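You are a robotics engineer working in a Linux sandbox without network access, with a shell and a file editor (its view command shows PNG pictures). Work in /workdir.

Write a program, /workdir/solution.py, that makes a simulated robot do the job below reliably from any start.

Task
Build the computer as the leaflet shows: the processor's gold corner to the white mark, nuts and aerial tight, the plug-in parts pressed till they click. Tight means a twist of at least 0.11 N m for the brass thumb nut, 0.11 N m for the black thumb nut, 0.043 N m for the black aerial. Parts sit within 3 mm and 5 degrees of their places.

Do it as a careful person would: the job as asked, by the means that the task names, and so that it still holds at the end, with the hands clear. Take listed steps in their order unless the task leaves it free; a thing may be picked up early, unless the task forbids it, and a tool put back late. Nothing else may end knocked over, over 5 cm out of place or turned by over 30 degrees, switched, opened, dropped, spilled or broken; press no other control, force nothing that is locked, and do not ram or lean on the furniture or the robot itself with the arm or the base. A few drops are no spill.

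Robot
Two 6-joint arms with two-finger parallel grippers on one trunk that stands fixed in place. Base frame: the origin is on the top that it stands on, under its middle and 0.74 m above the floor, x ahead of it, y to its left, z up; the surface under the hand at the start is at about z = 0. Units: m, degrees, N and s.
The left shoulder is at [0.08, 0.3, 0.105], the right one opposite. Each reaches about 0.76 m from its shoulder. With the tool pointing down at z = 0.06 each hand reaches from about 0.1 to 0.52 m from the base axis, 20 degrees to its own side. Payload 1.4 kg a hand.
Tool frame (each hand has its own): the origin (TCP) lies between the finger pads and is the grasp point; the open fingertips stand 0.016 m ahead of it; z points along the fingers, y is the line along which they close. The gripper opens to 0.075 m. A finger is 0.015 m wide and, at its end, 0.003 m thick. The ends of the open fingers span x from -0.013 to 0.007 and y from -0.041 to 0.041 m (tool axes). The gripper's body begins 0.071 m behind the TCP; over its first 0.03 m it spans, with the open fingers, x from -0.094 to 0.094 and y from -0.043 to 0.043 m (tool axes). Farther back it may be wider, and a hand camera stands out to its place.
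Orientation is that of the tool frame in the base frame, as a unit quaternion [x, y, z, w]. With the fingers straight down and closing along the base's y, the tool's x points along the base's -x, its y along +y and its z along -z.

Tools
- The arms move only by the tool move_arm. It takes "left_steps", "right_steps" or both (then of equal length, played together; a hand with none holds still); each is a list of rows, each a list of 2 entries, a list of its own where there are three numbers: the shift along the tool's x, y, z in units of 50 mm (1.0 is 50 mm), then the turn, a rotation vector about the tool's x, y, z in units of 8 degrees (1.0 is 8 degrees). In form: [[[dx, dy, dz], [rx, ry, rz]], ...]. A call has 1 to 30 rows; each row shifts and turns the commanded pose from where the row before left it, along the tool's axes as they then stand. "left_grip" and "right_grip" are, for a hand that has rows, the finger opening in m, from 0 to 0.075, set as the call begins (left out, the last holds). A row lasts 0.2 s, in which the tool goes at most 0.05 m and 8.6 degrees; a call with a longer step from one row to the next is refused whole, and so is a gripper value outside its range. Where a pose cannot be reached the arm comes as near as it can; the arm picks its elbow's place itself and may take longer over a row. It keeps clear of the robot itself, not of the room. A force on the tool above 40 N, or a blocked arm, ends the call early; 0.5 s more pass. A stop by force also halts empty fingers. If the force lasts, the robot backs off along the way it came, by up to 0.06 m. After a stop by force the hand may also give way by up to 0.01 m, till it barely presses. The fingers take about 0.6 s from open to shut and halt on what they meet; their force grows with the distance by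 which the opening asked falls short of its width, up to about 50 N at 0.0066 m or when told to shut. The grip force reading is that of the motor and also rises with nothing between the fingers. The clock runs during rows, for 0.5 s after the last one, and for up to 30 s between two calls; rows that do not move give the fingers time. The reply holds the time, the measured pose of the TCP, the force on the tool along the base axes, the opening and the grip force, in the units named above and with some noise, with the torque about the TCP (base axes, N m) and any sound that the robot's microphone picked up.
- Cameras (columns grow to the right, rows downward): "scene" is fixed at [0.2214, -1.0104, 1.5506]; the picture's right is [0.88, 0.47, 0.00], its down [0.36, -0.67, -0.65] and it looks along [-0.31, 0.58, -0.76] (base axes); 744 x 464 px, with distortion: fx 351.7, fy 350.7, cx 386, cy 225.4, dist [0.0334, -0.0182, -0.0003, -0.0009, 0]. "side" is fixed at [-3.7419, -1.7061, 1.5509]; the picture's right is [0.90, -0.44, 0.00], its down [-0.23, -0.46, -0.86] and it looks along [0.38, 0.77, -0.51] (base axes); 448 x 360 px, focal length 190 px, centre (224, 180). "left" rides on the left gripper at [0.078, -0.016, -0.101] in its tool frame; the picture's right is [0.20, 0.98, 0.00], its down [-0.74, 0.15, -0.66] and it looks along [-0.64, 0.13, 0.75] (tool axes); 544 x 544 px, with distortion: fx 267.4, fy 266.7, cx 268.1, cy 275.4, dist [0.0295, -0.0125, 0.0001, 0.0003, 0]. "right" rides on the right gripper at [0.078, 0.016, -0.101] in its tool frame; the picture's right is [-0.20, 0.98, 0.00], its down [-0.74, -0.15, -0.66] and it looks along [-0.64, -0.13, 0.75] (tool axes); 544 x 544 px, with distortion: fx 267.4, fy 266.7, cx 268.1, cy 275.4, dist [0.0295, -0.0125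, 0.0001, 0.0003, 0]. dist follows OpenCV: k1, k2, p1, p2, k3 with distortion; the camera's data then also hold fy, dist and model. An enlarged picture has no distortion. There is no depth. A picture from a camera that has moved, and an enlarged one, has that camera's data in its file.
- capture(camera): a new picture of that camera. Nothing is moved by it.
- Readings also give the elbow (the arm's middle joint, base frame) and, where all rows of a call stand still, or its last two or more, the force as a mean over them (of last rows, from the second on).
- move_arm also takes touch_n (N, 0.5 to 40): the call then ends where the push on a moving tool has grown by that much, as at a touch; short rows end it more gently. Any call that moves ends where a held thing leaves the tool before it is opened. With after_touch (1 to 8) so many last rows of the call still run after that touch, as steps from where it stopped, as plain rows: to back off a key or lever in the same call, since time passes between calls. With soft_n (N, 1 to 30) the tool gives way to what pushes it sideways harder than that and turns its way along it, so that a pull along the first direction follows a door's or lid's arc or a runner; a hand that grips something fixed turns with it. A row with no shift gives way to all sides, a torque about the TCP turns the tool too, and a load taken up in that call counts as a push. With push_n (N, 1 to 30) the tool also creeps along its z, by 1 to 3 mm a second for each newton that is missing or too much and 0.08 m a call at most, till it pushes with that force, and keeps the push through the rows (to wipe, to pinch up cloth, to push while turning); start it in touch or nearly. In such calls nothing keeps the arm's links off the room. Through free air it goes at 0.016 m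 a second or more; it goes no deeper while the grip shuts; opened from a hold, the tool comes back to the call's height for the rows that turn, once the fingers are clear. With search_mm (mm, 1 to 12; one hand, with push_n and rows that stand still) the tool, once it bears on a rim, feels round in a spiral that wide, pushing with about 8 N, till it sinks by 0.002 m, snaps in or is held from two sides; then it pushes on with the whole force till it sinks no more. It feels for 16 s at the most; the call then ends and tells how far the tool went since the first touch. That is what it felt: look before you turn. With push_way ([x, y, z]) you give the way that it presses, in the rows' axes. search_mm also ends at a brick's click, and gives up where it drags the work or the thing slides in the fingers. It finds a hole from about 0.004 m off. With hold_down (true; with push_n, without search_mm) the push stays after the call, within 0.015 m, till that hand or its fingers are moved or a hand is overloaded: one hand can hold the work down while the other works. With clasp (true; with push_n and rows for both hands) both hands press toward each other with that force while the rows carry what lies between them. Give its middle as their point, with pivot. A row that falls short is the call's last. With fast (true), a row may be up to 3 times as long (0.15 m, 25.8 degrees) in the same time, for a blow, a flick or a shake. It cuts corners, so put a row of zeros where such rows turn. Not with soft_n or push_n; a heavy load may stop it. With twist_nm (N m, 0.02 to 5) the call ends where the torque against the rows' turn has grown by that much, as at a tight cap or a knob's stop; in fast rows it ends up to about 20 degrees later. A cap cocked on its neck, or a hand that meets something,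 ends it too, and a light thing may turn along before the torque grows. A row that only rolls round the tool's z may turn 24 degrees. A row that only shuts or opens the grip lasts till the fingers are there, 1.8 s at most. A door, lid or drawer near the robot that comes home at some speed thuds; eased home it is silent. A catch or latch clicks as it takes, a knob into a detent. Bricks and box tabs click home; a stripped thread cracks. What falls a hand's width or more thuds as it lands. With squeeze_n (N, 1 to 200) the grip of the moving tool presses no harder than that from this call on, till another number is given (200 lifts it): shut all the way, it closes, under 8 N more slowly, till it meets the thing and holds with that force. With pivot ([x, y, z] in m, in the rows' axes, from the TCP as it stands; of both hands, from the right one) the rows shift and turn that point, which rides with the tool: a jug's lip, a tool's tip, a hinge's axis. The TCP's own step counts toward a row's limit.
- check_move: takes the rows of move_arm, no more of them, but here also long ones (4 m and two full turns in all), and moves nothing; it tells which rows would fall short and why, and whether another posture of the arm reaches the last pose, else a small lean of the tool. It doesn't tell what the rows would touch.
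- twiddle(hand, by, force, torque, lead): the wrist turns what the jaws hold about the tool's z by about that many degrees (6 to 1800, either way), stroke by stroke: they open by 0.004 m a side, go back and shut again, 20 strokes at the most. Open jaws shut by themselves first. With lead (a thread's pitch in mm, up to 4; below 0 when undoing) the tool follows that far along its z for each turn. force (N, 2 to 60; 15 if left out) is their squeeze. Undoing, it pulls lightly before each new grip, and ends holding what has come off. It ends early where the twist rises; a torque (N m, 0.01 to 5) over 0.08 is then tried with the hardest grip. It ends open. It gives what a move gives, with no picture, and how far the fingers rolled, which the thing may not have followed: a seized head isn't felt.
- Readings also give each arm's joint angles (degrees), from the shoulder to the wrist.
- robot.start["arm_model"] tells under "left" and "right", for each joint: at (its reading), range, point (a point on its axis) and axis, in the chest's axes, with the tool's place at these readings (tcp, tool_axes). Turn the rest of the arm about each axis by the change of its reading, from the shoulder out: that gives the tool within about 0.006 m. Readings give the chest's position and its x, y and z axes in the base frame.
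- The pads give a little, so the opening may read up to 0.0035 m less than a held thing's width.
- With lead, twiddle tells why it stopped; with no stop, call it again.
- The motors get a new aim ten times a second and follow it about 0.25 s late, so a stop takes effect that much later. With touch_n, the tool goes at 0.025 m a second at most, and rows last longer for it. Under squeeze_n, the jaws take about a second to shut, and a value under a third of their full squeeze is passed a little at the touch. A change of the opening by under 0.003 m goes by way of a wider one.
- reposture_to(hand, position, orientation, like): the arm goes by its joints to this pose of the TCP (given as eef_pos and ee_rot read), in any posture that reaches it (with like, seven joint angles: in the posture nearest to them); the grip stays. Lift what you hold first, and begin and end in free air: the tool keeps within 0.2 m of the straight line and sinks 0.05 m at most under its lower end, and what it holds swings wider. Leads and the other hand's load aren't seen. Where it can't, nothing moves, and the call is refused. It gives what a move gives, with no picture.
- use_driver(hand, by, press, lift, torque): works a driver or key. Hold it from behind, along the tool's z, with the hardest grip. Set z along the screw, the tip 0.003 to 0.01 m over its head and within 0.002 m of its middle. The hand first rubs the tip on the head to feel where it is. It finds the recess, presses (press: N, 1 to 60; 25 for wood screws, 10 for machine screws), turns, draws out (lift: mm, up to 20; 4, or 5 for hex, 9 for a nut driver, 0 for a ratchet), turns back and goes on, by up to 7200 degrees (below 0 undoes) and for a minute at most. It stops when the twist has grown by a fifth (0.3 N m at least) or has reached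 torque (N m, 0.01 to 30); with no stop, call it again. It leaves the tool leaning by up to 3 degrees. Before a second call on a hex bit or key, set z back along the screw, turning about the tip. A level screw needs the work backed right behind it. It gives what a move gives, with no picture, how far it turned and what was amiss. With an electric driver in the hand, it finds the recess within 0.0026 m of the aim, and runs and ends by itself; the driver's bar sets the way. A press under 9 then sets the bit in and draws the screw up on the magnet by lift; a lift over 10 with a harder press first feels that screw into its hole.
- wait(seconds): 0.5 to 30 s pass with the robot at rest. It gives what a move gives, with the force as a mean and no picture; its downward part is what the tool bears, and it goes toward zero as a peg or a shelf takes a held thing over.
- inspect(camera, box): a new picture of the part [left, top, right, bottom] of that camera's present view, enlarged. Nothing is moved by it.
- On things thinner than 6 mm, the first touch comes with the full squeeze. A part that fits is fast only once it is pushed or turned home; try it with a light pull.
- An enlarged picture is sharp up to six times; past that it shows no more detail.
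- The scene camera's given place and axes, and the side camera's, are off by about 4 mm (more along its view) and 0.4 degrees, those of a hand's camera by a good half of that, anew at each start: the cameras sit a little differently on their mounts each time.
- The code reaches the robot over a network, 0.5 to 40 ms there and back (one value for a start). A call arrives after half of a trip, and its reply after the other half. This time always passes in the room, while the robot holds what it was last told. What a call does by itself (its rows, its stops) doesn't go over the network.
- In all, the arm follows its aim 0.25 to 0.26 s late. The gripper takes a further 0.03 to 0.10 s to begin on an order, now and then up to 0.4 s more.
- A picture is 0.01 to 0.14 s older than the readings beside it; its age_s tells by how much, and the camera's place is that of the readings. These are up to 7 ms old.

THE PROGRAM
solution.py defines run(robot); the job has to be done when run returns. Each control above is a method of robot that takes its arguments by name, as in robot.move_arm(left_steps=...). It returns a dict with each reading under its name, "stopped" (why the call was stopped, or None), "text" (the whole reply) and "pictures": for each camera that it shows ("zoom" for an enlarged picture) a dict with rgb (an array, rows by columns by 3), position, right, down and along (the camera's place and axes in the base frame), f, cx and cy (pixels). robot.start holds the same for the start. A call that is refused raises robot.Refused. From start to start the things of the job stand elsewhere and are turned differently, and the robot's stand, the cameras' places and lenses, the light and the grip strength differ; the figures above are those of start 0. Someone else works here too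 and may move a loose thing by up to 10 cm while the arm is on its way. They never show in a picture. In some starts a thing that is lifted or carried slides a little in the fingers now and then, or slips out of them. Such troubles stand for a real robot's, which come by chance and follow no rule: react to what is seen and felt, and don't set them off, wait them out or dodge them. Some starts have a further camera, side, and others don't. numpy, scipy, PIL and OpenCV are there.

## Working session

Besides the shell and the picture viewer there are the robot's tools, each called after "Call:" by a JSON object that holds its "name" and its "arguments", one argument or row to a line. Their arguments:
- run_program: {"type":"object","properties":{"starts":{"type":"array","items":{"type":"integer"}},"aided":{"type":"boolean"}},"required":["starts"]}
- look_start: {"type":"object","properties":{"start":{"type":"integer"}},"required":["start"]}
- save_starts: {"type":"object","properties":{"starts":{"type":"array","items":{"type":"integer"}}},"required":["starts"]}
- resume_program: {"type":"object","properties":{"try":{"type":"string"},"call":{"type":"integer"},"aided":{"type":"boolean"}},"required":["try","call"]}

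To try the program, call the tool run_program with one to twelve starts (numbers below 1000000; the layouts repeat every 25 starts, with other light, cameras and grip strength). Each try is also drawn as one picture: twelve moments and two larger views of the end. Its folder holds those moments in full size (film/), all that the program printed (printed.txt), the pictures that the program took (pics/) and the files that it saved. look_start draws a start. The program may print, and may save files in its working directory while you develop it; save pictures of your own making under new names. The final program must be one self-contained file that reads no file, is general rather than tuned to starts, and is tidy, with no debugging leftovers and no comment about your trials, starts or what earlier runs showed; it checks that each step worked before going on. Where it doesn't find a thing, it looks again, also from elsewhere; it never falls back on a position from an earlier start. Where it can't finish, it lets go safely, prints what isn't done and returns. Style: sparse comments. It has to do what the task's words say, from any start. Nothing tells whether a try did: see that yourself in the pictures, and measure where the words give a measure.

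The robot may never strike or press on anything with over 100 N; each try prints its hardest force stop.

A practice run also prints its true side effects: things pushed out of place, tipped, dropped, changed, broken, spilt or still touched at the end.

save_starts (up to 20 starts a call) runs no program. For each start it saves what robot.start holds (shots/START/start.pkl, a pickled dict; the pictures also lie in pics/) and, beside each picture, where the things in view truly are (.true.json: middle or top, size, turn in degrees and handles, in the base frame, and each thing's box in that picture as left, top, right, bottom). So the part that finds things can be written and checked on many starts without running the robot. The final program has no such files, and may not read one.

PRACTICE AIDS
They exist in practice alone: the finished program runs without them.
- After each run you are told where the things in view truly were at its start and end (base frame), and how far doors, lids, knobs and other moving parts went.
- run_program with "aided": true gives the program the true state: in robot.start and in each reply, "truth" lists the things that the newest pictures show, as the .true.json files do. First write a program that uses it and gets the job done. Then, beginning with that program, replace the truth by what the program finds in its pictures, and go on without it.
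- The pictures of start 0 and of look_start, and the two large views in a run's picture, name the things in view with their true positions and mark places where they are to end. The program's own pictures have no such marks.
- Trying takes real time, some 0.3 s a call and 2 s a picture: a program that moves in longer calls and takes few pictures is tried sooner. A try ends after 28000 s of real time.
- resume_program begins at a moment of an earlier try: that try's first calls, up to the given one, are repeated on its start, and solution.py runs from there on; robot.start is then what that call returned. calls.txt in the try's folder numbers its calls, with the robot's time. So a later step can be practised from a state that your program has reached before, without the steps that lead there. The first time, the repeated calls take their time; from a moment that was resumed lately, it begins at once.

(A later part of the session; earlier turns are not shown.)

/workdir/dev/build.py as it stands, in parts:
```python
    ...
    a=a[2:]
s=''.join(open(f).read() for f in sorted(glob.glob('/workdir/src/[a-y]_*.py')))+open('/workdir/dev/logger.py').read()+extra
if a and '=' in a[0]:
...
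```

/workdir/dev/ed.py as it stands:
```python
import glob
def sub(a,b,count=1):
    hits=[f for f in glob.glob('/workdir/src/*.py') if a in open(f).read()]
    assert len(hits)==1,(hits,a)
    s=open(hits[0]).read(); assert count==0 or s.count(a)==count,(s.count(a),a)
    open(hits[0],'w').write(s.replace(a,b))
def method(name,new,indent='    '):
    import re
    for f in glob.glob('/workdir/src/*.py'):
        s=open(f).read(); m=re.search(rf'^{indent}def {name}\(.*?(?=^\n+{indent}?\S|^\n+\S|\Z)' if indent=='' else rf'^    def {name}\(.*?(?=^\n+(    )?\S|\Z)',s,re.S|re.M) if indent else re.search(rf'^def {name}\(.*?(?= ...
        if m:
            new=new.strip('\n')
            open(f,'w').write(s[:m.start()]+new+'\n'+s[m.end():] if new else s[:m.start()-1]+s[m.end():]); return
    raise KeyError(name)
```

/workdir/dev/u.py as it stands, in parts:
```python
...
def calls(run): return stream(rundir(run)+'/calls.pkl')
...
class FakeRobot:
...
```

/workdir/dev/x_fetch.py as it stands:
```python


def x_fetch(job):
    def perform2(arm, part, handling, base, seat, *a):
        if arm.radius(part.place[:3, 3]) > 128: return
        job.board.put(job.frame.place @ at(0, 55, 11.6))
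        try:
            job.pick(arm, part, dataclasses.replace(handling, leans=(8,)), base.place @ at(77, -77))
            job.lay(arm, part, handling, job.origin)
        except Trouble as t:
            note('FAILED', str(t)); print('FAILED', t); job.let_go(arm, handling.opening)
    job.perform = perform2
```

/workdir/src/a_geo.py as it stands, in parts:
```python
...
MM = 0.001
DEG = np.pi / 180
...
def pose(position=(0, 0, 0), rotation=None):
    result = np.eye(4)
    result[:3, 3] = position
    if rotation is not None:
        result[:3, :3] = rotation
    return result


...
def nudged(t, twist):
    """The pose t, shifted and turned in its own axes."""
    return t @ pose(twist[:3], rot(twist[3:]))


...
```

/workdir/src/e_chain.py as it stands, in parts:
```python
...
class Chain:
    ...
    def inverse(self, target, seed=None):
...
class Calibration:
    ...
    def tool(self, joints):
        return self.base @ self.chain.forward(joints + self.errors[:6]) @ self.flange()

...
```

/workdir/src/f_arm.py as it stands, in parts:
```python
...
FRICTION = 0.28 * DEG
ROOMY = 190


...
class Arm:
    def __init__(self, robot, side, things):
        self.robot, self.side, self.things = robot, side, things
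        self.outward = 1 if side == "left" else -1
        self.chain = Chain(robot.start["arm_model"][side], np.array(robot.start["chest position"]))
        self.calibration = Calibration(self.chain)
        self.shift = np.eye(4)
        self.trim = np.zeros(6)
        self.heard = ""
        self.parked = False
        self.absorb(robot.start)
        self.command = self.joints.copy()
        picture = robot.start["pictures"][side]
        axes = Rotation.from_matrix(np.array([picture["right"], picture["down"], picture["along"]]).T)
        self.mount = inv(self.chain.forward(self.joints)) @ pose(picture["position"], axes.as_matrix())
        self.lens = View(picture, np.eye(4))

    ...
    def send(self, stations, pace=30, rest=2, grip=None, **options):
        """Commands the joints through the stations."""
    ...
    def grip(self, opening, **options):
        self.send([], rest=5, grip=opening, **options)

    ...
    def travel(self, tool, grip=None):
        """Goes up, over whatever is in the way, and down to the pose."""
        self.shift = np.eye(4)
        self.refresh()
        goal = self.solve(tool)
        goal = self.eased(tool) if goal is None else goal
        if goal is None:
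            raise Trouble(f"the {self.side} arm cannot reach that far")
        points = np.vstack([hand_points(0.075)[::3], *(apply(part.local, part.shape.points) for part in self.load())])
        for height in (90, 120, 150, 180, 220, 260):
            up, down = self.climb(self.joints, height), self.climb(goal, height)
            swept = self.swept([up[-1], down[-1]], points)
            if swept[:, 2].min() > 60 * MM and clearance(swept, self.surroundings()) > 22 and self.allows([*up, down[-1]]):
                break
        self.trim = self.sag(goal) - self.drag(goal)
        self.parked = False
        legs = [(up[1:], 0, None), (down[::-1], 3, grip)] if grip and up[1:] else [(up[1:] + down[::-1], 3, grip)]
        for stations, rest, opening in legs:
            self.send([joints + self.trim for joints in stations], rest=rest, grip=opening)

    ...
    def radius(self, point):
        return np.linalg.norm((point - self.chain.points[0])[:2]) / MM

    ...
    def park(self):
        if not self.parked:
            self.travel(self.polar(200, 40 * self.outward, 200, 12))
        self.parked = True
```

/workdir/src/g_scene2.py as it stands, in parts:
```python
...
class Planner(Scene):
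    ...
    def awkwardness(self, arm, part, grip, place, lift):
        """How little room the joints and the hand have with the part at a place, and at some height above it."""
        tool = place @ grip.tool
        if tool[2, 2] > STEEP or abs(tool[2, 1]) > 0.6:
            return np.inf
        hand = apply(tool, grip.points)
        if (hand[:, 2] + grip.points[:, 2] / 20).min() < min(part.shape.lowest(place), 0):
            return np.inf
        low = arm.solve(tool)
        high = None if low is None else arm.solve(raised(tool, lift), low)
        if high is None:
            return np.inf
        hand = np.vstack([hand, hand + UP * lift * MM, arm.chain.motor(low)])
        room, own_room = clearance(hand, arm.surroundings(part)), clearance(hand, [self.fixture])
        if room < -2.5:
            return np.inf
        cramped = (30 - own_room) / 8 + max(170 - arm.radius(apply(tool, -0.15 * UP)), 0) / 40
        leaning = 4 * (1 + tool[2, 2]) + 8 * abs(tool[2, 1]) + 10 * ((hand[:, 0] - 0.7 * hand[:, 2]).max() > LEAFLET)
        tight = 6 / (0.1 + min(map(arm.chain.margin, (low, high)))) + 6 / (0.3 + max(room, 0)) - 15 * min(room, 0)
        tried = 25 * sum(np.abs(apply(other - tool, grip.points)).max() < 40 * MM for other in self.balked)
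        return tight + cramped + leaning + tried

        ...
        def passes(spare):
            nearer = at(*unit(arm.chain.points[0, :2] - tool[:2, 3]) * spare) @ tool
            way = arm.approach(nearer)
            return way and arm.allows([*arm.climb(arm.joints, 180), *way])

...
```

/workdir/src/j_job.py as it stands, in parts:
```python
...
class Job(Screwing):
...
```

Call:
{"name": "run_program", "arguments": {
  "starts": [3,15,28,40,25,50,12,36],
  "aided": true
}}

```text
start 3: the program ran to its end; ended at 180 s after 153 calls; force stops 0; side effects: none; picture: runs/032_start3/film.png
truly, at the start (base frame, m): main board middle [0.428, 0.267, 0.05], turned -85.0 degrees; processor middle [0.385, 0.468, 0.018], turned -3.0 degrees; heat sink middle [0.142, 0.14, 0.02], turned -19.0 degrees; power supply middle [0.243, -0.234, 0.023], turned 8.0 degrees; memory stick middle [0.409, -0.223, 0.025], turned -83.0 degrees; disk drive middle [0.488, -0.318, 0.058], turned -83.0 degrees; black thumb nut middle [0.288, -0.437, 0.008], turned -74.0 degrees; memory stick middle [0.414, -0.259, 0.025], turned -83.0 degrees; disk drive middle [0.446, -0.323, 0.058], turned -83.0 degrees; cooling fan middle [0.305, 0.411, 0.008], turned -74.0 degrees; network card middle [0.399, -0.328, 0.039], turned -83.0 degrees; orange boot stick middle [0.356, -0.309, 0.034], turned -83.0 degrees; black aerial middle [0.362, -0.358, 0.058], turned -83.0 degrees; board rest middle [0.428, 0.267, 0.011], turned -85.0 degrees; parts stand middle [0.418, -0.288, 0.013], turned -83.0 degrees; pink block middle [0.385, 0.468, 0.008], turned -93.0 degrees
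truly, at the end (base frame, m): main board middle [0.428, 0.267, 0.05], turned -85.0 degrees; heat sink middle [0.142, 0.14, 0.02], turned -19.0 degrees; power supply middle [0.145, -0.533, 0.023], turned 19.0 degrees; black thumb nut middle [0.246, -0.343, 0.008], turned -107.0 degrees; memory stick middle [0.409, -0.223, 0.025], turned -83.0 degrees; disk drive middle [0.488, -0.318, 0.058], turned -83.0 degrees; brass thumb nut middle [0.131, -0.404, 0.008], turned -102.0 degrees; black thumb nut middle [0.288, -0.437, 0.008], turned -74.0 degrees; memory stick middle [0.414, -0.259, 0.025], turned -83.0 degrees; disk drive middle [0.446, -0.323, 0.058], turned -83.0 degrees; cooling fan middle [0.305, 0.411, 0.008], turned -74.0 degrees; network card middle [0.399, -0.328, 0.039], turned -83.0 degrees; orange boot stick middle [0.356, -0.309, 0.034], turned -83.0 degrees; black aerial middle [0.362, -0.358, 0.058], turned -83.0 degrees; parts stand middle [0.418, -0.288, 0.013], turned -83.0 degrees; board rest middle [0.428, 0.267, 0.011], turned -85.0 degrees
FAILED the right arm was stopped
The computer is built.

start 15: the program ran to its end; ended at 194 s after 226 calls; force stops 0; side effects: none; picture: runs/032_start15/film.png
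truly, at the start (base frame, m): main board middle [0.426, 0.278, 0.05], turned -98.0 degrees; processor middle [0.419, 0.46, 0.018], turned 10.0 degrees; heat sink middle [0.221, 0.226, 0.02], turned 31.0 degrees; power supply middle [0.153, -0.156, 0.023], turned 5.0 degrees; memory stick middle [0.42, -0.24, 0.025], turned -98.0 degrees; disk drive middle [0.47, -0.353, 0.058], turned -98.0 degrees; memory stick middle [0.414, -0.276, 0.025], turned -98.0 degrees; disk drive middle [0.428, -0.347, 0.058], turned -98.0 degrees; cooling fan middle [0.257, 0.371, 0.008], turned -64.0 degrees; network card middle [0.381, -0.339, 0.039], turned -98.0 degrees; orange boot stick middle [0.345, -0.308, 0.034], turned -98.0 degrees; black aerial middle [0.338, -0.358, 0.058], turned -98.0 degrees; board rest middle [0.426, 0.278, 0.011], turned -98.0 degrees; parts stand middle [0.41, -0.306, 0.013], turned -98.0 degrees; pink block middle [0.419, 0.46, 0.008], turned -80.0 degrees; computer frame middle [0.35, 0.0, 0.016], turned -90.0 degrees
truly, at the end (base frame, m): main board middle [0.426, 0.278, 0.05], turned -98.0 degrees; heat sink middle [0.221, 0.226, 0.02], turned 31.0 degrees; power supply middle [0.153, -0.156, 0.023], turned 5.0 degrees; black thumb nut middle [0.252, -0.345, 0.008], turned -91.0 degrees; memory stick middle [0.42, -0.24, 0.025], turned -98.0 degrees; disk drive middle [0.47, -0.353, 0.058], turned -98.0 degrees; brass thumb nut middle [0.144, -0.535, 0.008], turned 118.0 degrees; memory stick middle [0.414, -0.276, 0.025], turned -98.0 degrees; disk drive middle [0.428, -0.347, 0.058], turned -98.0 degrees; cooling fan middle [0.257, 0.371, 0.008], turned -64.0 degrees; network card middle [0.381, -0.339, 0.039], turned -98.0 degrees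; orange boot stick middle [0.345, -0.308, 0.034], turned -98.0 degrees; black aerial middle [0.338, -0.358, 0.058], turned -98.0 degrees; parts stand middle [0.41, -0.306, 0.013], turned -98.0 degrees; board rest middle [0.426, 0.278, 0.011], turned -98.0 degrees
The computer is built.

start 28: the program ran to its end; ended at 181 s after 158 calls; force stops 0; side effects: none; picture: runs/032_start28/film.png
truly, at the start (base frame, m): main board middle [0.428, 0.267, 0.05], turned -85.0 degrees; processor middle [0.385, 0.468, 0.018], turned -3.0 degrees; heat sink middle [0.142, 0.14, 0.02], turned -19.0 degrees; power supply middle [0.243, -0.234, 0.023], turned 8.0 degrees; memory stick middle [0.409, -0.223, 0.025], turned -83.0 degrees; disk drive middle [0.488, -0.318, 0.058], turned -83.0 degrees; black thumb nut middle [0.288, -0.437, 0.008], turned -74.0 degrees; memory stick middle [0.414, -0.259, 0.025], turned -83.0 degrees; disk drive middle [0.446, -0.323, 0.058], turned -83.0 degrees; cooling fan middle [0.305, 0.411, 0.008], turned -74.0 degrees; network card middle [0.399, -0.328, 0.039], turned -83.0 degrees; orange boot stick middle [0.356, -0.309, 0.034], turned -83.0 degrees; black aerial middle [0.362, -0.358, 0.058], turned -83.0 degrees; board rest middle [0.428, 0.267, 0.011], turned -85.0 degrees; parts stand middle [0.418, -0.288, 0.013], turned -83.0 degrees; pink block middle [0.385, 0.468, 0.008], turned -93.0 degrees
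truly, at the end (base frame, m): main board middle [0.428, 0.267, 0.05], turned -85.0 degrees; heat sink middle [0.142, 0.14, 0.02], turned -19.0 degrees; power supply middle [0.144, -0.533, 0.023], turned 19.0 degrees; black thumb nut middle [0.246, -0.343, 0.008], turned -107.0 degrees; memory stick middle [0.409, -0.223, 0.025], turned -83.0 degrees; disk drive middle [0.488, -0.318, 0.058], turned -83.0 degrees; brass thumb nut middle [0.131, -0.404, 0.008], turned -102.0 degrees; black thumb nut middle [0.288, -0.437, 0.008], turned -74.0 degrees; memory stick middle [0.414, -0.259, 0.025], turned -83.0 degrees; disk drive middle [0.446, -0.323, 0.058], turned -83.0 degrees; cooling fan middle [0.305, 0.411, 0.008], turned -74.0 degrees; network card middle [0.399, -0.328, 0.039], turned -83.0 degrees; orange boot stick middle [0.356, -0.309, 0.034], turned -83.0 degrees; black aerial middle [0.362, -0.358, 0.058], turned -83.0 degrees; parts stand middle [0.418, -0.288, 0.013], turned -83.0 degrees; board rest middle [0.428, 0.267, 0.011], turned -85.0 degrees
FAILED the right arm was stopped
The computer is built.

start 40: the program ran to its end; ended at 197 s after 224 calls; force stops 0; side effects: none; picture: runs/032_start40/film.png
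truly, at the start (base frame, m): main board middle [0.426, 0.278, 0.05], turned -98.0 degrees; processor middle [0.419, 0.46, 0.018], turned 10.0 degrees; heat sink middle [0.221, 0.226, 0.02], turned 31.0 degrees; memory stick middle [0.42, -0.24, 0.025], turned -98.0 degrees; disk drive middle [0.47, -0.353, 0.058], turned -98.0 degrees; memory stick middle [0.414, -0.276, 0.025], turned -98.0 degrees; disk drive middle [0.428, -0.347, 0.058], turned -98.0 degrees; cooling fan middle [0.257, 0.371, 0.008], turned -64.0 degrees; network card middle [0.381, -0.339, 0.039], turned -98.0 degrees; orange boot stick middle [0.345, -0.308, 0.034], turned -98.0 degrees; black aerial middle [0.338, -0.358, 0.058], turned -98.0 degrees; board rest middle [0.426, 0.278, 0.011], turned -98.0 degrees; parts stand middle [0.41, -0.306, 0.013], turned -98.0 degrees; pink block middle [0.419, 0.46, 0.008], turned -80.0 degrees; computer frame middle [0.35, 0.0, 0.016], turned -90.0 degrees; masking tape middle [0.66, 0.5, 0.013], turned -90.0 degrees
truly, at the end (base frame, m): main board middle [0.426, 0.278, 0.05], turned -98.0 degrees; heat sink middle [0.221, 0.226, 0.02], turned 31.0 degrees; power supply middle [0.153, -0.156, 0.023], turned 5.0 degrees; black thumb nut middle [0.252, -0.345, 0.008], turned -91.0 degrees; memory stick middle [0.42, -0.24, 0.025], turned -98.0 degrees; disk drive middle [0.47, -0.353, 0.058], turned -98.0 degrees; brass thumb nut middle [0.141, -0.535, 0.008], turned 118.0 degrees; memory stick middle [0.414, -0.276, 0.025], turned -98.0 degrees; disk drive middle [0.428, -0.347, 0.058], turned -98.0 degrees; cooling fan middle [0.257, 0.371, 0.008], turned -64.0 degrees; network card middle [0.381, -0.339, 0.039], turned -98.0 degrees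; orange boot stick middle [0.345, -0.308, 0.034], turned -98.0 degrees; black aerial middle [0.338, -0.358, 0.058], turned -98.0 degrees; parts stand middle [0.41, -0.306, 0.013], turned -98.0 degrees; board rest middle [0.426, 0.278, 0.011], turned -98.0 degrees
The computer is built.

start 25: the program ran to its end; ended at 179 s after 157 calls; force stops 0; side effects: none; picture: runs/032_start25/film.png
truly, at the start (base frame, m): main board middle [0.425, 0.275, 0.05], turned -89.0 degrees; processor middle [0.291, 0.465, 0.018], turned -21.0 degrees; heat sink middle [0.16, 0.122, 0.02], turned -23.0 degrees; memory stick middle [0.404, -0.196, 0.025], turned -93.0 degrees; disk drive middle [0.464, -0.304, 0.058], turned -93.0 degrees; black thumb nut middle [0.268, -0.382, 0.008], turned -112.0 degrees; memory stick middle [0.402, -0.232, 0.025], turned -93.0 degrees; disk drive middle [0.422, -0.301, 0.058], turned -93.0 degrees; network card middle [0.374, -0.298, 0.039], turned -93.0 degrees; orange boot stick middle [0.336, -0.27, 0.034], turned -93.0 degrees; black aerial middle [0.333, -0.32, 0.058], turned -93.0 degrees; board rest middle [0.425, 0.275, 0.011], turned -89.0 degrees; parts stand middle [0.4, -0.262, 0.013], turned -93.0 degrees; pink block middle [0.291, 0.465, 0.008], turned -111.0 degrees; computer frame middle [0.35, 0.0, 0.016], turned -90.0 degrees; masking tape middle [0.66, 0.5, 0.013], turned -90.0 degrees
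truly, at the end (base frame, m): main board middle [0.425, 0.275, 0.05], turned -89.0 degrees; heat sink middle [0.16, 0.122, 0.02], turned -23.0 degrees; power supply middle [0.234, -0.243, 0.023], turned 27.0 degrees; memory stick middle [0.404, -0.196, 0.025], turned -93.0 degrees; disk drive middle [0.464, -0.304, 0.058], turned -93.0 degrees; brass thumb nut middle [0.136, -0.506, 0.008], turned -62.0 degrees; black thumb nut middle [0.268, -0.382, 0.008], turned -112.0 degrees; memory stick middle [0.402, -0.232, 0.025], turned -93.0 degrees; disk drive middle [0.422, -0.301, 0.058], turned -93.0 degrees; network card middle [0.374, -0.298, 0.039], turned -93.0 degrees; orange boot stick middle [0.336, -0.27, 0.034], turned -93.0 degrees; black aerial middle [0.333, -0.32, 0.058], turned -93.0 degrees; board rest middle [0.425, 0.275, 0.011], turned -89.0 degrees; parts stand middle [0.4, -0.262, 0.013], turned -93.0 degrees
The computer is built.

start 50: the program ran to its end; ended at 184 s after 158 calls; force stops 0; side effects: none; picture: runs/032_start50/film.png
truly, at the start (base frame, m): main board middle [0.425, 0.275, 0.05], turned -89.0 degrees; processor middle [0.291, 0.465, 0.018], turned -21.0 degrees; heat sink middle [0.16, 0.122, 0.02], turned -23.0 degrees; power supply middle [0.234, -0.243, 0.023], turned 27.0 degrees; memory stick middle [0.404, -0.196, 0.025], turned -93.0 degrees; disk drive middle [0.464, -0.304, 0.058], turned -93.0 degrees; memory stick middle [0.402, -0.232, 0.025], turned -93.0 degrees; disk drive middle [0.422, -0.301, 0.058], turned -93.0 degrees; network card middle [0.374, -0.298, 0.039], turned -93.0 degrees; orange boot stick middle [0.336, -0.27, 0.034], turned -93.0 degrees; black aerial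 middle [0.333, -0.32, 0.058], turned -93.0 degrees; board rest middle [0.425, 0.275, 0.011], turned -89.0 degrees; parts stand middle [0.4, -0.262, 0.013], turned -93.0 degrees; pink block middle [0.291, 0.465, 0.008], turned -111.0 degrees; computer frame middle [0.35, 0.0, 0.016], turned -90.0 degrees; masking tape middle [0.66, 0.5, 0.013], turned -90.0 degrees
truly, at the end (base frame, m): main board middle [0.425, 0.275, 0.05], turned -89.0 degrees; power supply middle [0.234, -0.243, 0.023], turned 27.0 degrees; memory stick middle [0.404, -0.196, 0.025], turned -93.0 degrees; disk drive middle [0.464, -0.304, 0.058], turned -93.0 degrees; brass thumb nut middle [0.203, -0.471, 0.008], turned 93.0 degrees; black thumb nut middle [0.268, -0.382, 0.008], turned -112.0 degrees; memory stick middle [0.402, -0.232, 0.025], turned -93.0 degrees; disk drive middle [0.422, -0.301, 0.058], turned -93.0 degrees; network card middle [0.374, -0.298, 0.039], turned -93.0 degrees; orange boot stick middle [0.336, -0.27, 0.034], turned -93.0 degrees; black aerial middle [0.333, -0.32, 0.058], turned -93.0 degrees; parts stand middle [0.4, -0.262, 0.013], turned -93.0 degrees; board rest middle [0.425, 0.275, 0.011], turned -89.0 degrees
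The computer is built.

start 12: the program ran to its end; ended at 196 s after 181 calls; force stops 0; side effects: none; picture: runs/032_start12/film.png
truly, at the start (base frame, m): main board middle [0.42, 0.273, 0.05], turned -96.0 degrees; processor middle [0.322, 0.465, 0.018], turned 4.0 degrees; heat sink middle [0.187, 0.239, 0.02], turned 2.0 degrees; power supply middle [0.197, -0.159, 0.023], turned -6.0 degrees; memory stick middle [0.415, -0.226, 0.025], turned -83.0 degrees; disk drive middle [0.493, -0.321, 0.058], turned -83.0 degrees; black thumb nut middle [0.29, -0.287, 0.008], turned -82.0 degrees; memory stick middle [0.419, -0.261, 0.025], turned -83.0 degrees; disk drive middle [0.451, -0.326, 0.058], turned -83.0 degrees; cooling fan middle [0.271, 0.386, 0.008], turned -95.0 degrees; network card middle [0.404, -0.331, 0.039], turned -83.0 degrees; orange boot stick middle [0.361, -0.311, 0.034], turned -83.0 degrees; black aerial middle [0.367, -0.36, 0.058], turned -83.0 degrees; parts stand middle [0.423, -0.291, 0.013], turned -83.0 degrees; pink block middle [0.322, 0.465, 0.008], turned -86.0 degrees; computer frame middle [0.35, 0.0, 0.016], turned -90.0 degrees
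truly, at the end (base frame, m): main board middle [0.42, 0.273, 0.05], turned -96.0 degrees; processor middle [0.322, 0.465, 0.018], turned 4.0 degrees; heat sink middle [0.187, 0.239, 0.02], turned 2.0 degrees; power supply middle [0.197, -0.159, 0.023], turned -6.0 degrees; brass thumb nut middle [0.221, -0.493, 0.008], turned -60.0 degrees; memory stick middle [0.415, -0.226, 0.025], turned -83.0 degrees; disk drive middle [0.493, -0.321, 0.058], turned -83.0 degrees; black thumb nut middle [0.29, -0.287, 0.008], turned -82.0 degrees; memory stick middle [0.419, -0.261, 0.025], turned -83.0 degrees; disk drive middle [0.451, -0.326, 0.058], turned -83.0 degrees; cooling fan middle [0.271, 0.386, 0.008], turned -95.0 degrees; network card middle [0.404, -0.331, 0.039], turned -83.0 degrees; orange boot stick middle [0.361, -0.311, 0.034], turned -83.0 degrees; black aerial middle [0.367, -0.36, 0.058], turned -83.0 degrees; pink block middle [0.322, 0.465, 0.008], turned -86.0 degrees; parts stand middle [0.423, -0.291, 0.013], turned -83.0 degrees
The computer is built.

start 36: the program ran to its end; ended at 187 s after 153 calls; force stops 0; side effects: none; picture: runs/032_start36/film.png
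truly, at the start (base frame, m): main board middle [0.416, 0.272, 0.05], turned -102.0 degrees; processor middle [0.351, 0.459, 0.018], turned 25.0 degrees; power supply middle [0.268, -0.234, 0.023], turned 19.0 degrees; memory stick middle [0.42, -0.187, 0.025], turned -91.0 degrees; disk drive middle [0.485, -0.292, 0.058], turned -91.0 degrees; memory stick middle [0.42, -0.223, 0.025], turned -91.0 degrees; disk drive middle [0.443, -0.291, 0.058], turned -91.0 degrees; cooling fan middle [0.251, 0.36, 0.008], turned -87.0 degrees; network card middle [0.396, -0.29, 0.039], turned -91.0 degrees; orange boot stick middle [0.356, -0.264, 0.034], turned -91.0 degrees; black aerial middle [0.355, -0.314, 0.058], turned -91.0 degrees; board rest middle [0.416, 0.272, 0.011], turned -102.0 degrees; parts stand middle [0.42, -0.253, 0.013], turned -91.0 degrees; pink block middle [0.351, 0.459, 0.008], turned -65.0 degrees; computer frame middle [0.35, 0.0, 0.016], turned -90.0 degrees; leaflet middle [0.658, -0.079, 0.133], turned -89.0 degrees
truly, at the end (base frame, m): main board middle [0.416, 0.272, 0.05], turned -102.0 degrees; power supply middle [0.268, -0.234, 0.023], turned 19.0 degrees; brass thumb nut middle [0.186, -0.515, 0.008], turned 132.0 degrees; memory stick middle [0.42, -0.187, 0.025], turned -91.0 degrees; disk drive middle [0.485, -0.292, 0.058], turned -91.0 degrees; brass thumb nut middle [0.196, -0.368, 0.008], turned -108.0 degrees; black thumb nut middle [0.256, -0.358, 0.008], turned -89.0 degrees; memory stick middle [0.42, -0.223, 0.025], turned -91.0 degrees; disk drive middle [0.443, -0.291, 0.058], turned -91.0 degrees; network card middle [0.396, -0.29, 0.039], turned -91.0 degrees; orange boot stick middle [0.356, -0.264, 0.034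], turned -91.0 degrees; black aerial middle [0.355, -0.314, 0.058], turned -91.0 degrees; board rest middle [0.416, 0.272, 0.011], turned -102.0 degrees; parts stand middle [0.42, -0.253, 0.013], turned -91.0 degrees
The computer is built.
```

```bash
cd /workdir && for s in 3 15 28 40 25 50 12 36; do echo "-- $s"; dev/lg 032_start$s | grep -v "held\|=====\|spot\|shut\|(0.4 " | cut -c1-150; done
```

```text
-- 3
[98] choose brass nut (8.5 7 6.4 0.9) (0 0 14.5 0 32 0) (25 2 142 63 79 19) (145.5 -534.92 0 0 0 35) 754 11
[98] ROOM power supply (145.51 -534.92 0 0 0 110)
[144] choose brass nut (8.5 7.3 6.5 1.4) (0 0 14.5 0 32 0) (25 2 142 63 79 19) (135.24 -93.27 0 0 0 -50) 754 11
[147] >> move_arm 171.2 stopped in row 23 (right hand): the arm was blocked (arm near the robot's body); the commanded pose is now the measured one 
[148] FAILED the right arm was stopped
-- 15
[165] choose brass nut (7.5 6.8 6.4 1.2) (0 22 14.5 0 27 0) (-27 -2 141 60 85 11) (145.5 -534.92 0 0 0 -175) 761 89
-- 28
[99] choose brass nut (8.5 7 6.4 0.9) (0 0 14.5 0 32 0) (25 2 142 62 79 19) (145.5 -535.02 0 0 0 35) 754 12
[99] ROOM power supply (145.51 -535.02 0 0 0 110)
[101] choose power supply (0.5 0.4) (0 0 34 0 0 180) (9 -18 138 57 92 87) 16 2
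[149] choose brass nut (8.5 7.3 6.5 1.4) (0 0 14.5 0 32 0) (25 2 142 62 79 19) (135.24 -93.37 0 0 0 -50) 754 12
[152] >> move_arm 171.4 stopped in row 23 (right hand): the arm was blocked (arm near the robot's body); the commanded pose is now the measured one 
[153] FAILED the right arm was stopped
-- 40
[164] choose brass nut (7.1 6.7 6.4 1.2) (0 22 14.5 0 22 0) (-31 -8 143 59 85 14) (145.4 -535.02 0 0 0 -175) 762 87
-- 25
[99] choose brass nut (17 7 6.5 1.6) (0 -22 14.5 0 32 0) (-26 7 137 66 103 -21) (135.14 -506.83 0 0 0 50) 761 22
[156] >> move_arm 177.8 None right hand out of reach, approached as far as the arm can: row 6 (row 6: joint 4 at its end (1 is at the shoulder); short
-- 50
[96] choose brass nut (17.4 7.1 6.5 1.6) (0 -22 14.5 0 32 0) (-26 8 137 66 103 -21) (201.41 -468.73 0 0 0 -155) 760 21
-- 12
[120] choose brass nut (9.6 6.9 6.4 1.4) (0 0 12 -46.59 0 173.87) (5 3 141 64 79 21) (220.69 -491.31 0 0 0 -125) 756 39
-- 36
[91] choose brass nut (5.6 7 6.4 1.7) (0 22 14.5 0 32 0) (-20 9 136 69 85 10) (185 -516.5 0 0 0 -165) 752 13
```

```bash
cd /workdir && ./py <<'E' | cut -c1-330
C={c[0]:c for c in calls('032_start3')}; j=Job(FakeRobot()); a=j.right
for k in (144,145,146,147):
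    c=C[k]; o=c[3]; print(k,c[1],len(c[2].get('right_steps',[])),c[2].get('right_grip'),o.get('right_eef_pos'),o.get('right_joint angles'),o['text'][:200] if k in(145,147) else '')
o=C[146][3]; T=pose(o['right_eef_pos'],Rotation.from_quat(o['right_ee_rot']).as_matrix()); q=None
for i,r in enumerate(C[147][2]['right_steps']):
    T=nudged(T,np.r_[np.array(r[0])*.05,np.array(r[1])*8*DEG]); q=a.chain.inverse(T,q)
    if i>12: print(i+1,(T[:3,3]/MM).round(),round(a.radius(T[:3,3])),(q/DEG).round())
E
```

```text
144 check_move 15 None None None 
145 check_move 16 None None None every row is in reach
146 move_arm 1 None [0.1268, -0.5393, 0.0906] [-71.2, 1.9, 0.0, 110.2, 64.7, 93.6, -4.2] 
147 move_arm 25 0.03 [0.1252, -0.21, 0.0618] [26.4, -4.7, 0.0, 133.7, 73.7, 76.9, 19.1] t: 171.2
left_eef_pos: [0.2141, 0.4244, 0.2111]
left_ee_rot: [-0.368, 0.925, 0.045, 0.086]
left_contact_force: [1.1, 0.0, 0.1]
left_ft_torque: [0.01, 0.03, 0.02]
left_opening: 0.075
left_finger_force:
14 [ 214. -235.   80.] 167 [  6.  -5. 123.  71.  77.  14.]
15 [ 200. -218.   81.] 163 [ 12.  -5. 124.  72.  76.  15.]
16 [ 185. -202.   81.] 159 [ 17.  -6. 125.  72.  75.  17.]
17 [ 168. -189.   82.] 155 [ 23.  -6. 126.  73.  74.  18.]
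18 [ 150. -178.   83.] 152 [ 28.  -7. 127.  73.  72.  19.]
19 [ 141. -190.   75.] 137 [ 28.  -6. 129.  73.  74.  19.]
20 [ 131. -201.   68.] 122 [ 27.  -5. 132.  74.  76.  19.]
21 [ 122. -213.   60.] 107 [ 26.  -4. 134.  74.  77.  19.]
22 [ 113. -225.   53.] 92 [ 25.  -3. 137.  73.  79.  19.]
23 [ 113. -225.   53.] 92 [ 25.  -3. 137.  73.  79.  19.]
24 [ 113. -225.   53.] 92 [ 25.  -3. 137.  73.  79.  19.]
25 [ 113. -225.   53.] 92 [ 25.  -3. 137.  73.  79.  19.]
```

```bash
cd /workdir && head -3 <(grep -v found runs/027_start0/log.txt) | cut -c1-200; ./py <<'E' | cut -c1-700
C={c[0]:c for c in calls('032_start3')}
o=C[147][3]; print([l for l in o['text'].split('\n') if not l.startswith('left')])
E
grep -h ">>" runs/0[12]*/log.txt runs/03[01]*/log.txt | grep -o "the arm was blocked ([^)]*)" | sort | uniq -c; grep -l "the arm was blocked" runs/0[123]*/log.txt
```

```text
[1] 30 [-23, -7, -11, -3, -1, 3, 3, -3, 3, -3, 5, -9, 7, -11, 15, -7]
[2] 75 [-29, -23, -13, -13, 1, -1, 3, -3, 3, -3, 5, -9, 7, -11, 15, -7]
[2] Traceback (most recent call last):
['t: 171.2', 'right_eef_pos: [0.1252, -0.21, 0.0618]', 'right_ee_rot: [-0.04, 0.973, 0.027, -0.224]', 'right_contact_force: [0.0, 0.1, 0.5]', 'right_ft_torque: [0.01, 0.03, -0.01]', 'right_opening: 0.0298', 'right_finger_force: 0.0', 'right_joint angles: [26.4, -4.7, 0.0, 133.7, 73.7, 76.9, 19.1]', 'right_elbow: [0.0591, -0.301, 0.368]', "right joints allow a turn about the tool's z of: [30.0, -30.0]", 'chest position: [-0.0, 0.0, 0.1049]', 'chest axes: [[1.0, 0.0, 0.0], [0.0, 1.0, 0.0], [0.0, 0.0, 1.0]]', 'stops so far: 1', "stopped in row 23 (right hand): the arm was blocked (arm near the robot's body); the commanded pose is now the measured one"]
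runs/016_start3/log.txt
runs/016_start6/log.txt
runs/032_start28/log.txt
runs/032_start3/log.txt
```

```bash
cd /workdir && ./py <<'E' | cut -c1-200
C={c[0]:c for c in calls('032_start3')}
for k in range(133,146):
    if C[k][1]=='check_move': print(k,len(C[k][2]['right_steps']),C[k][3]['text'][:130])
rows=C[147][2]['right_steps']
open('/workdir/solution.py','w').write(f'''
ROWS={rows!r}
def run(robot):
    print(robot.check_move(right_steps=ROWS)['text'][:200])
    robot.move_arm(right_steps=[[[0,0,0],[0,0,0]]]*5,right_grip=.03)
    print(robot.check_move(right_steps=ROWS)['text'][:200])
    r=robot.move_arm(right_steps=ROWS[:18])
    for row in ROWS[18:22]:
        r=robot.move_arm(right_steps=[[[x/4 for x in v] for v in row]]*4); print(r['t'],r['right_eef_pos'],r['stopped'],r['text'].split('stops so far')[-1][:200] if 'reach' in r['text'] else '')
''')
E
```

```text
133 15 every row is in reach
134 16 right hand would fall short: row 15 (row 15: the arm would meet the robot's body; short by 0.007 m and 1.0 degrees; another postur
135 15 every row is in reach
136 15 every row is in reach
137 16 right hand would fall short: row 15 (row 15: the arm would meet the robot's body; short by 0.004 m and 1.0 degrees; another postur
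138 15 every row is in reach
139 15 right hand would fall short: row 14, 15 (row 14: the arm would meet the robot's body; short by 0.011 m and 2.0 degrees; another po
140 15 right hand would fall short: row 14, 15 (row 14: the arm would meet the robot's body; short by 0.014 m and 3.0 degrees; another po
141 16 every row is in reach
142 15 every row is in reach
143 15 every row is in reach
144 15 every row is in reach
145 16 every row is in reach
```

Call:
{"name": "resume_program", "arguments": {
  "try": "032_start3",
  "call": 146,
  "aided": true
}}

```text
start 3: the program ran to its end; ended at 177 s after 8 calls; force stops 0; side effects: none; picture: runs/033_start3/film.png
truly, at the start (base frame, m): main board middle [0.428, 0.267, 0.05], turned -85.0 degrees; processor middle [0.385, 0.468, 0.018], turned -3.0 degrees; heat sink middle [0.142, 0.14, 0.02], turned -19.0 degrees; power supply middle [0.243, -0.234, 0.023], turned 8.0 degrees; memory stick middle [0.409, -0.223, 0.025], turned -83.0 degrees; disk drive middle [0.488, -0.318, 0.058], turned -83.0 degrees; black thumb nut middle [0.288, -0.437, 0.008], turned -74.0 degrees; memory stick middle [0.414, -0.259, 0.025], turned -83.0 degrees; disk drive middle [0.446, -0.323, 0.058], turned -83.0 degrees; cooling fan middle [0.305, 0.411, 0.008], turned -74.0 degrees; network card middle [0.399, -0.328, 0.039], turned -83.0 degrees; orange boot stick middle [0.356, -0.309, 0.034], turned -83.0 degrees; black aerial middle [0.362, -0.358, 0.058], turned -83.0 degrees; board rest middle [0.428, 0.267, 0.011], turned -85.0 degrees; parts stand middle [0.418, -0.288, 0.013], turned -83.0 degrees; pink block middle [0.385, 0.468, 0.008], turned -93.0 degrees
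truly, at the end (base frame, m): main board middle [0.428, 0.267, 0.05], turned -85.0 degrees; processor middle [0.385, 0.468, 0.018], turned -3.0 degrees; heat sink middle [0.142, 0.14, 0.02], turned -19.0 degrees; power supply middle [0.145, -0.533, 0.023], turned 19.0 degrees; brass thumb nut middle [0.111, -0.225, 0.008], turned -115.0 degrees; disk drive middle [0.488, -0.318, 0.058], turned -83.0 degrees; brass thumb nut middle [0.131, -0.404, 0.008], turned -102.0 degrees; black thumb nut middle [0.288, -0.437, 0.008], turned -74.0 degrees; disk drive middle [0.446, -0.323, 0.058], turned -83.0 degrees; cooling fan middle [0.305, 0.411, 0.008], turned -74.0 degrees; black aerial middle [0.362, -0.358, 0.058], turned -83.0 degrees; pink block middle [0.385, 0.468, 0.008], turned -93.0 degrees; parts stand middle [0.418, -0.288, 0.013], turned -83.0 degrees; computer frame middle [0.35, 0.0, 0.016], turned -90.0 degrees; board rest middle [0.428, 0.267, 0.011], turned -85.0 degrees
every row is in reach
right hand would fall short: row 22 (row 22: the arm would meet the robot's body; short by 0.007 m and 2.0 degrees; no clear posture reaches the last pose from here; it does with the tool turned by [1
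173.6 [0.1435, -0.1891, 0.0763] None 
174.9 [0.1344, -0.2017, 0.0696] None 
176.2 [0.1239, -0.213, 0.0626] None 
177.4 [0.1182, -0.2188, 0.0586] None t: 177.4
left_eef_pos: [0.2142, 0.4243, 0.2112]
left_ee_rot: [-0.368, 0.925, 0.045, 0.086]
left_contact_force: [-0.2, 0.0, 0.2]
left_ft_torque: [0.01, 0.0, 0.0]
left_opening: 0.075
left_finger_force:
```

```bash
cd /workdir && python - <<'E'
import sys; sys.path.insert(0,'/workdir/dev')
from ed import *
sub("""        tool = place @ grip.tool
        if not passes(1):
""","""        tool = place @ grip.tool
        if arm.radius(tool[:3, 3]) < CRAMPED and abs(arm.opening / MM - grip.opening) > 4:
            arm.park()
            arm.grip(grip.opening)
        if not passes(1):
""")
sub("ROOMY = 190\n","CRAMPED, ROOMY = 140, 190  # mm from the arm's foot\n")
sub("self.send([joints + self.trim for joints in stations], rest=rest, grip=opening)","self.send([joints + self.trim for joints in stations], pace, rest, opening)")
sub("""        self.parked = False
        legs =""","""        self.parked = False
        pace = 30 if min(self.radius(end[:3, 3]) for end in (self.place, tool)) > CRAMPED else 12
        legs =""")
E
python dev/build.py --x dev/x_fetch.py x_fetch nut_B
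```

```text
(no output)
```

Call:
{"name": "run_program", "arguments": {
  "starts": [3,28,53,33,45],
  "aided": true
}}

```text
start 3: the program ran to its end; ended at 314 s after 284 calls; force stops 0; side effects: none; picture: runs/034_start3/film.png
truly, at the start (base frame, m): main board middle [0.428, 0.267, 0.05], turned -85.0 degrees; processor middle [0.385, 0.468, 0.018], turned -3.0 degrees; heat sink middle [0.142, 0.14, 0.02], turned -19.0 degrees; power supply middle [0.243, -0.234, 0.023], turned 8.0 degrees; memory stick middle [0.409, -0.223, 0.025], turned -83.0 degrees; disk drive middle [0.488, -0.318, 0.058], turned -83.0 degrees; black thumb nut middle [0.288, -0.437, 0.008], turned -74.0 degrees; memory stick middle [0.414, -0.259, 0.025], turned -83.0 degrees; disk drive middle [0.446, -0.323, 0.058], turned -83.0 degrees; cooling fan middle [0.305, 0.411, 0.008], turned -74.0 degrees; network card middle [0.399, -0.328, 0.039], turned -83.0 degrees; orange boot stick middle [0.356, -0.309, 0.034], turned -83.0 degrees; black aerial middle [0.362, -0.358, 0.058], turned -83.0 degrees; board rest middle [0.428, 0.267, 0.011], turned -85.0 degrees; parts stand middle [0.418, -0.288, 0.013], turned -83.0 degrees; pink block middle [0.385, 0.468, 0.008], turned -93.0 degrees
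truly, at the end (base frame, m): main board middle [0.428, 0.267, 0.05], turned -85.0 degrees; heat sink middle [0.142, 0.14, 0.02], turned -19.0 degrees; power supply middle [0.145, -0.535, 0.023], turned 19.0 degrees; brass thumb nut middle [0.212, -0.245, 0.008], turned 162.0 degrees; black thumb nut middle [0.246, -0.343, 0.008], turned -107.0 degrees; memory stick middle [0.409, -0.223, 0.025], turned -83.0 degrees; disk drive middle [0.488, -0.318, 0.058], turned -83.0 degrees; brass thumb nut middle [0.131, -0.404, 0.008], turned -102.0 degrees; black thumb nut middle [0.288, -0.437, 0.008], turned -74.0 degrees; memory stick middle [0.414, -0.259, 0.025], turned -83.0 degrees; disk drive middle [0.446, -0.323, 0.058], turned -83.0 degrees; cooling fan middle [0.305, 0.411, 0.008], turned -74.0 degrees; network card middle [0.399, -0.328, 0.039], turned -83.0 degrees; orange boot stick middle [0.356, -0.309, 0.034], turned -83.0 degrees; black aerial middle [0.362, -0.358, 0.058], turned -83.0 degrees; parts stand middle [0.418, -0.288, 0.013], turned -83.0 degrees
The computer is built.

start 28: the program ran to its end; ended at 567 s after 371 calls; force stops 0; side effects: none; picture: runs/034_start28/film.png
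truly, at the start (base frame, m): main board middle [0.428, 0.267, 0.05], turned -85.0 degrees; processor middle [0.385, 0.468, 0.018], turned -3.0 degrees; heat sink middle [0.142, 0.14, 0.02], turned -19.0 degrees; power supply middle [0.243, -0.234, 0.023], turned 8.0 degrees; memory stick middle [0.409, -0.223, 0.025], turned -83.0 degrees; disk drive middle [0.488, -0.318, 0.058], turned -83.0 degrees; black thumb nut middle [0.288, -0.437, 0.008], turned -74.0 degrees; memory stick middle [0.414, -0.259, 0.025], turned -83.0 degrees; disk drive middle [0.446, -0.323, 0.058], turned -83.0 degrees; cooling fan middle [0.305, 0.411, 0.008], turned -74.0 degrees; network card middle [0.399, -0.328, 0.039], turned -83.0 degrees; orange boot stick middle [0.356, -0.309, 0.034], turned -83.0 degrees; black aerial middle [0.362, -0.358, 0.058], turned -83.0 degrees; board rest middle [0.428, 0.267, 0.011], turned -85.0 degrees; parts stand middle [0.418, -0.288, 0.013], turned -83.0 degrees; pink block middle [0.385, 0.468, 0.008], turned -93.0 degrees
truly, at the end (base frame, m): main board middle [0.428, 0.267, 0.05], turned -85.0 degrees; heat sink middle [0.142, 0.14, 0.02], turned -19.0 degrees; power supply middle [0.145, -0.535, 0.023], turned 19.0 degrees; black thumb nut middle [0.246, -0.343, 0.008], turned -107.0 degrees; memory stick middle [0.409, -0.223, 0.025], turned -83.0 degrees; disk drive middle [0.488, -0.318, 0.058], turned -83.0 degrees; brass thumb nut middle [0.132, -0.403, 0.008], turned -103.0 degrees; black thumb nut middle [0.288, -0.437, 0.008], turned -74.0 degrees; memory stick middle [0.414, -0.259, 0.025], turned -83.0 degrees; disk drive middle [0.446, -0.323, 0.058], turned -83.0 degrees; cooling fan middle [0.305, 0.411, 0.008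], turned -74.0 degrees; network card middle [0.399, -0.328, 0.039], turned -83.0 degrees; orange boot stick middle [0.356, -0.309, 0.034], turned -83.0 degrees; black aerial middle [0.362, -0.358, 0.058], turned -83.0 degrees; parts stand middle [0.418, -0.288, 0.013], turned -83.0 degrees; board rest middle [0.428, 0.267, 0.011], turned -85.0 degrees
The computer is built.

start 53: the program ran to its end; ended at 80 s after 72 calls; force stops 0; side effects: none; picture: runs/034_start53/film.png
truly, at the start (base frame, m): main board middle [0.428, 0.267, 0.05], turned -85.0 degrees; processor middle [0.385, 0.468, 0.018], turned -3.0 degrees; heat sink middle [0.142, 0.14, 0.02], turned -19.0 degrees; power supply middle [0.243, -0.234, 0.023], turned 8.0 degrees; memory stick middle [0.409, -0.223, 0.025], turned -83.0 degrees; disk drive middle [0.488, -0.318, 0.058], turned -83.0 degrees; black thumb nut middle [0.288, -0.437, 0.008], turned -74.0 degrees; memory stick middle [0.414, -0.259, 0.025], turned -83.0 degrees; disk drive middle [0.446, -0.323, 0.058], turned -83.0 degrees; cooling fan middle [0.305, 0.411, 0.008], turned -74.0 degrees; network card middle [0.399, -0.328, 0.039], turned -83.0 degrees; orange boot stick middle [0.356, -0.309, 0.034], turned -83.0 degrees; black aerial middle [0.362, -0.358, 0.058], turned -83.0 degrees; board rest middle [0.428, 0.267, 0.011], turned -85.0 degrees; parts stand middle [0.418, -0.288, 0.013], turned -83.0 degrees; pink block middle [0.385, 0.468, 0.008], turned -93.0 degrees
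truly, at the end (base frame, m): main board middle [0.428, 0.267, 0.05], turned -85.0 degrees; heat sink middle [0.142, 0.14, 0.02], turned -19.0 degrees; power supply middle [0.243, -0.234, 0.023], turned 8.0 degrees; black thumb nut middle [0.246, -0.343, 0.008], turned -107.0 degrees; memory stick middle [0.409, -0.223, 0.025], turned -83.0 degrees; disk drive middle [0.488, -0.318, 0.058], turned -83.0 degrees; brass thumb nut middle [0.131, -0.404, 0.008], turned -102.0 degrees; black thumb nut middle [0.288, -0.437, 0.008], turned -74.0 degrees; memory stick middle [0.414, -0.259, 0.025], turned -83.0 degrees; disk drive middle [0.446, -0.323, 0.058], turned -83.0 degrees; cooling fan middle [0.305, 0.411, 0.008], turned -74.0 degrees; network card middle [0.399, -0.328, 0.039], turned -83.0 degrees; orange boot stick middle [0.356, -0.309, 0.034], turned -83.0 degrees; black aerial middle [0.362, -0.358, 0.058], turned -83.0 degrees; parts stand middle [0.418, -0.288, 0.013], turned -83.0 degrees; board rest middle [0.428, 0.267, 0.011], turned -85.0 degrees
Stopped, as 'NoneType' object is not subscriptable. Not done: brass nut B.

start 33: the program ran to its end; ended at 212 s after 178 calls; force stops 0; side effects: none; picture: runs/034_start33/film.png
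truly, at the start (base frame, m): main board middle [0.426, 0.277, 0.05], turned -88.0 degrees; processor middle [0.312, 0.466, 0.018], turned -25.0 degrees; power supply middle [0.125, -0.153, 0.023], turned -11.0 degrees; memory stick middle [0.41, -0.239, 0.025], turned -94.0 degrees; disk drive middle [0.469, -0.348, 0.058], turned -94.0 degrees; black thumb nut middle [0.344, -0.441, 0.008], turned -125.0 degrees; memory stick middle [0.408, -0.275, 0.025], turned -94.0 degrees; disk drive middle [0.427, -0.345, 0.058], turned -94.0 degrees; network card middle [0.38, -0.341, 0.039], turned -94.0 degrees; orange boot stick middle [0.341, -0.313, 0.034], turned -94.0 degrees; black aerial middle [0.338, -0.363, 0.058], turned -94.0 degrees; parts stand middle [0.406, -0.305, 0.013], turned -94.0 degrees; board rest middle [0.426, 0.277, 0.011], turned -88.0 degrees; pink block middle [0.312, 0.466, 0.008], turned -115.0 degrees; computer frame middle [0.35, 0.0, 0.016], turned -90.0 degrees; leaflet middle [0.636, -0.08, 0.133], turned -89.0 degrees
truly, at the end (base frame, m): main board middle [0.426, 0.277, 0.05], turned -88.0 degrees; power supply middle [0.125, -0.153, 0.023], turned -11.0 degrees; brass thumb nut middle [0.133, -0.505, 0.008], turned -78.0 degrees; memory stick middle [0.41, -0.239, 0.025], turned -94.0 degrees; disk drive middle [0.469, -0.348, 0.058], turned -94.0 degrees; black thumb nut middle [0.344, -0.441, 0.008], turned -125.0 degrees; memory stick middle [0.408, -0.275, 0.025], turned -94.0 degrees; disk drive middle [0.427, -0.345, 0.058], turned -94.0 degrees; network card middle [0.38, -0.341, 0.039], turned -94.0 degrees; orange boot stick middle [0.341, -0.313, 0.034], turned -94.0 degrees; black aerial middle [0.338, -0.363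, 0.058], turned -94.0 degrees; parts stand middle [0.406, -0.305, 0.013], turned -94.0 degrees; board rest middle [0.426, 0.277, 0.011], turned -88.0 degrees
The computer is built.

start 45: the program ran to its end; ended at 195 s after 172 calls; force stops 0; side effects: none; picture: runs/034_start45/film.png
truly, at the start (base frame, m): main board middle [0.425, 0.266, 0.05], turned -87.0 degrees; processor middle [0.395, 0.455, 0.018], turned -9.0 degrees; heat sink middle [0.277, 0.257, 0.02], turned -7.0 degrees; power supply middle [0.158, -0.211, 0.023], turned 12.0 degrees; brass thumb nut middle [0.158, -0.293, 0.008], turned -101.0 degrees; black thumb nut middle [0.237, -0.237, 0.008], turned -84.0 degrees; memory stick middle [0.419, -0.23, 0.025], turned -100.0 degrees; disk drive middle [0.467, -0.343, 0.058], turned -100.0 degrees; brass thumb nut middle [0.138, -0.381, 0.008], turned -125.0 degrees; black thumb nut middle [0.18, -0.386, 0.008], turned -84.0 degrees; memory stick middle [0.413, -0.265, 0.025], turned -100.0 degrees; disk drive middle [0.425, -0.336, 0.058], turned -100.0 degrees; cooling fan middle [0.192, 0.387, 0.008], turned -77.0 degrees; network card middle [0.378, -0.327, 0.039], turned -100.0 degrees; orange boot stick middle [0.343, -0.296, 0.034], turned -100.0 degrees; black aerial middle [0.334, -0.345, 0.058], turned -100.0 degrees
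truly, at the end (base frame, m): main board middle [0.425, 0.266, 0.05], turned -87.0 degrees; processor middle [0.395, 0.455, 0.018], turned -9.0 degrees; heat sink middle [0.277, 0.257, 0.02], turned -7.0 degrees; brass thumb nut middle [0.143, -0.534, 0.008], turned 144.0 degrees; black thumb nut middle [0.237, -0.237, 0.008], turned -84.0 degrees; memory stick middle [0.419, -0.23, 0.025], turned -100.0 degrees; disk drive middle [0.467, -0.343, 0.058], turned -100.0 degrees; brass thumb nut middle [0.138, -0.381, 0.008], turned -125.0 degrees; black thumb nut middle [0.18, -0.386, 0.008], turned -84.0 degrees; memory stick middle [0.413, -0.265, 0.025], turned -100.0 degrees; disk drive middle [0.425, -0.336, 0.058], turned -100.0 degrees; cooling fan middle [0.192, 0.387, 0.008], turned -77.0 degrees; network card middle [0.378, -0.327, 0.039], turned -100.0 degrees; orange boot stick middle [0.343, -0.296, 0.034], turned -100.0 degrees; black aerial middle [0.334, -0.345, 0.058], turned -100.0 degrees; pink block middle [0.395, 0.455, 0.008], turned -99.0 degrees
The computer is built.
```

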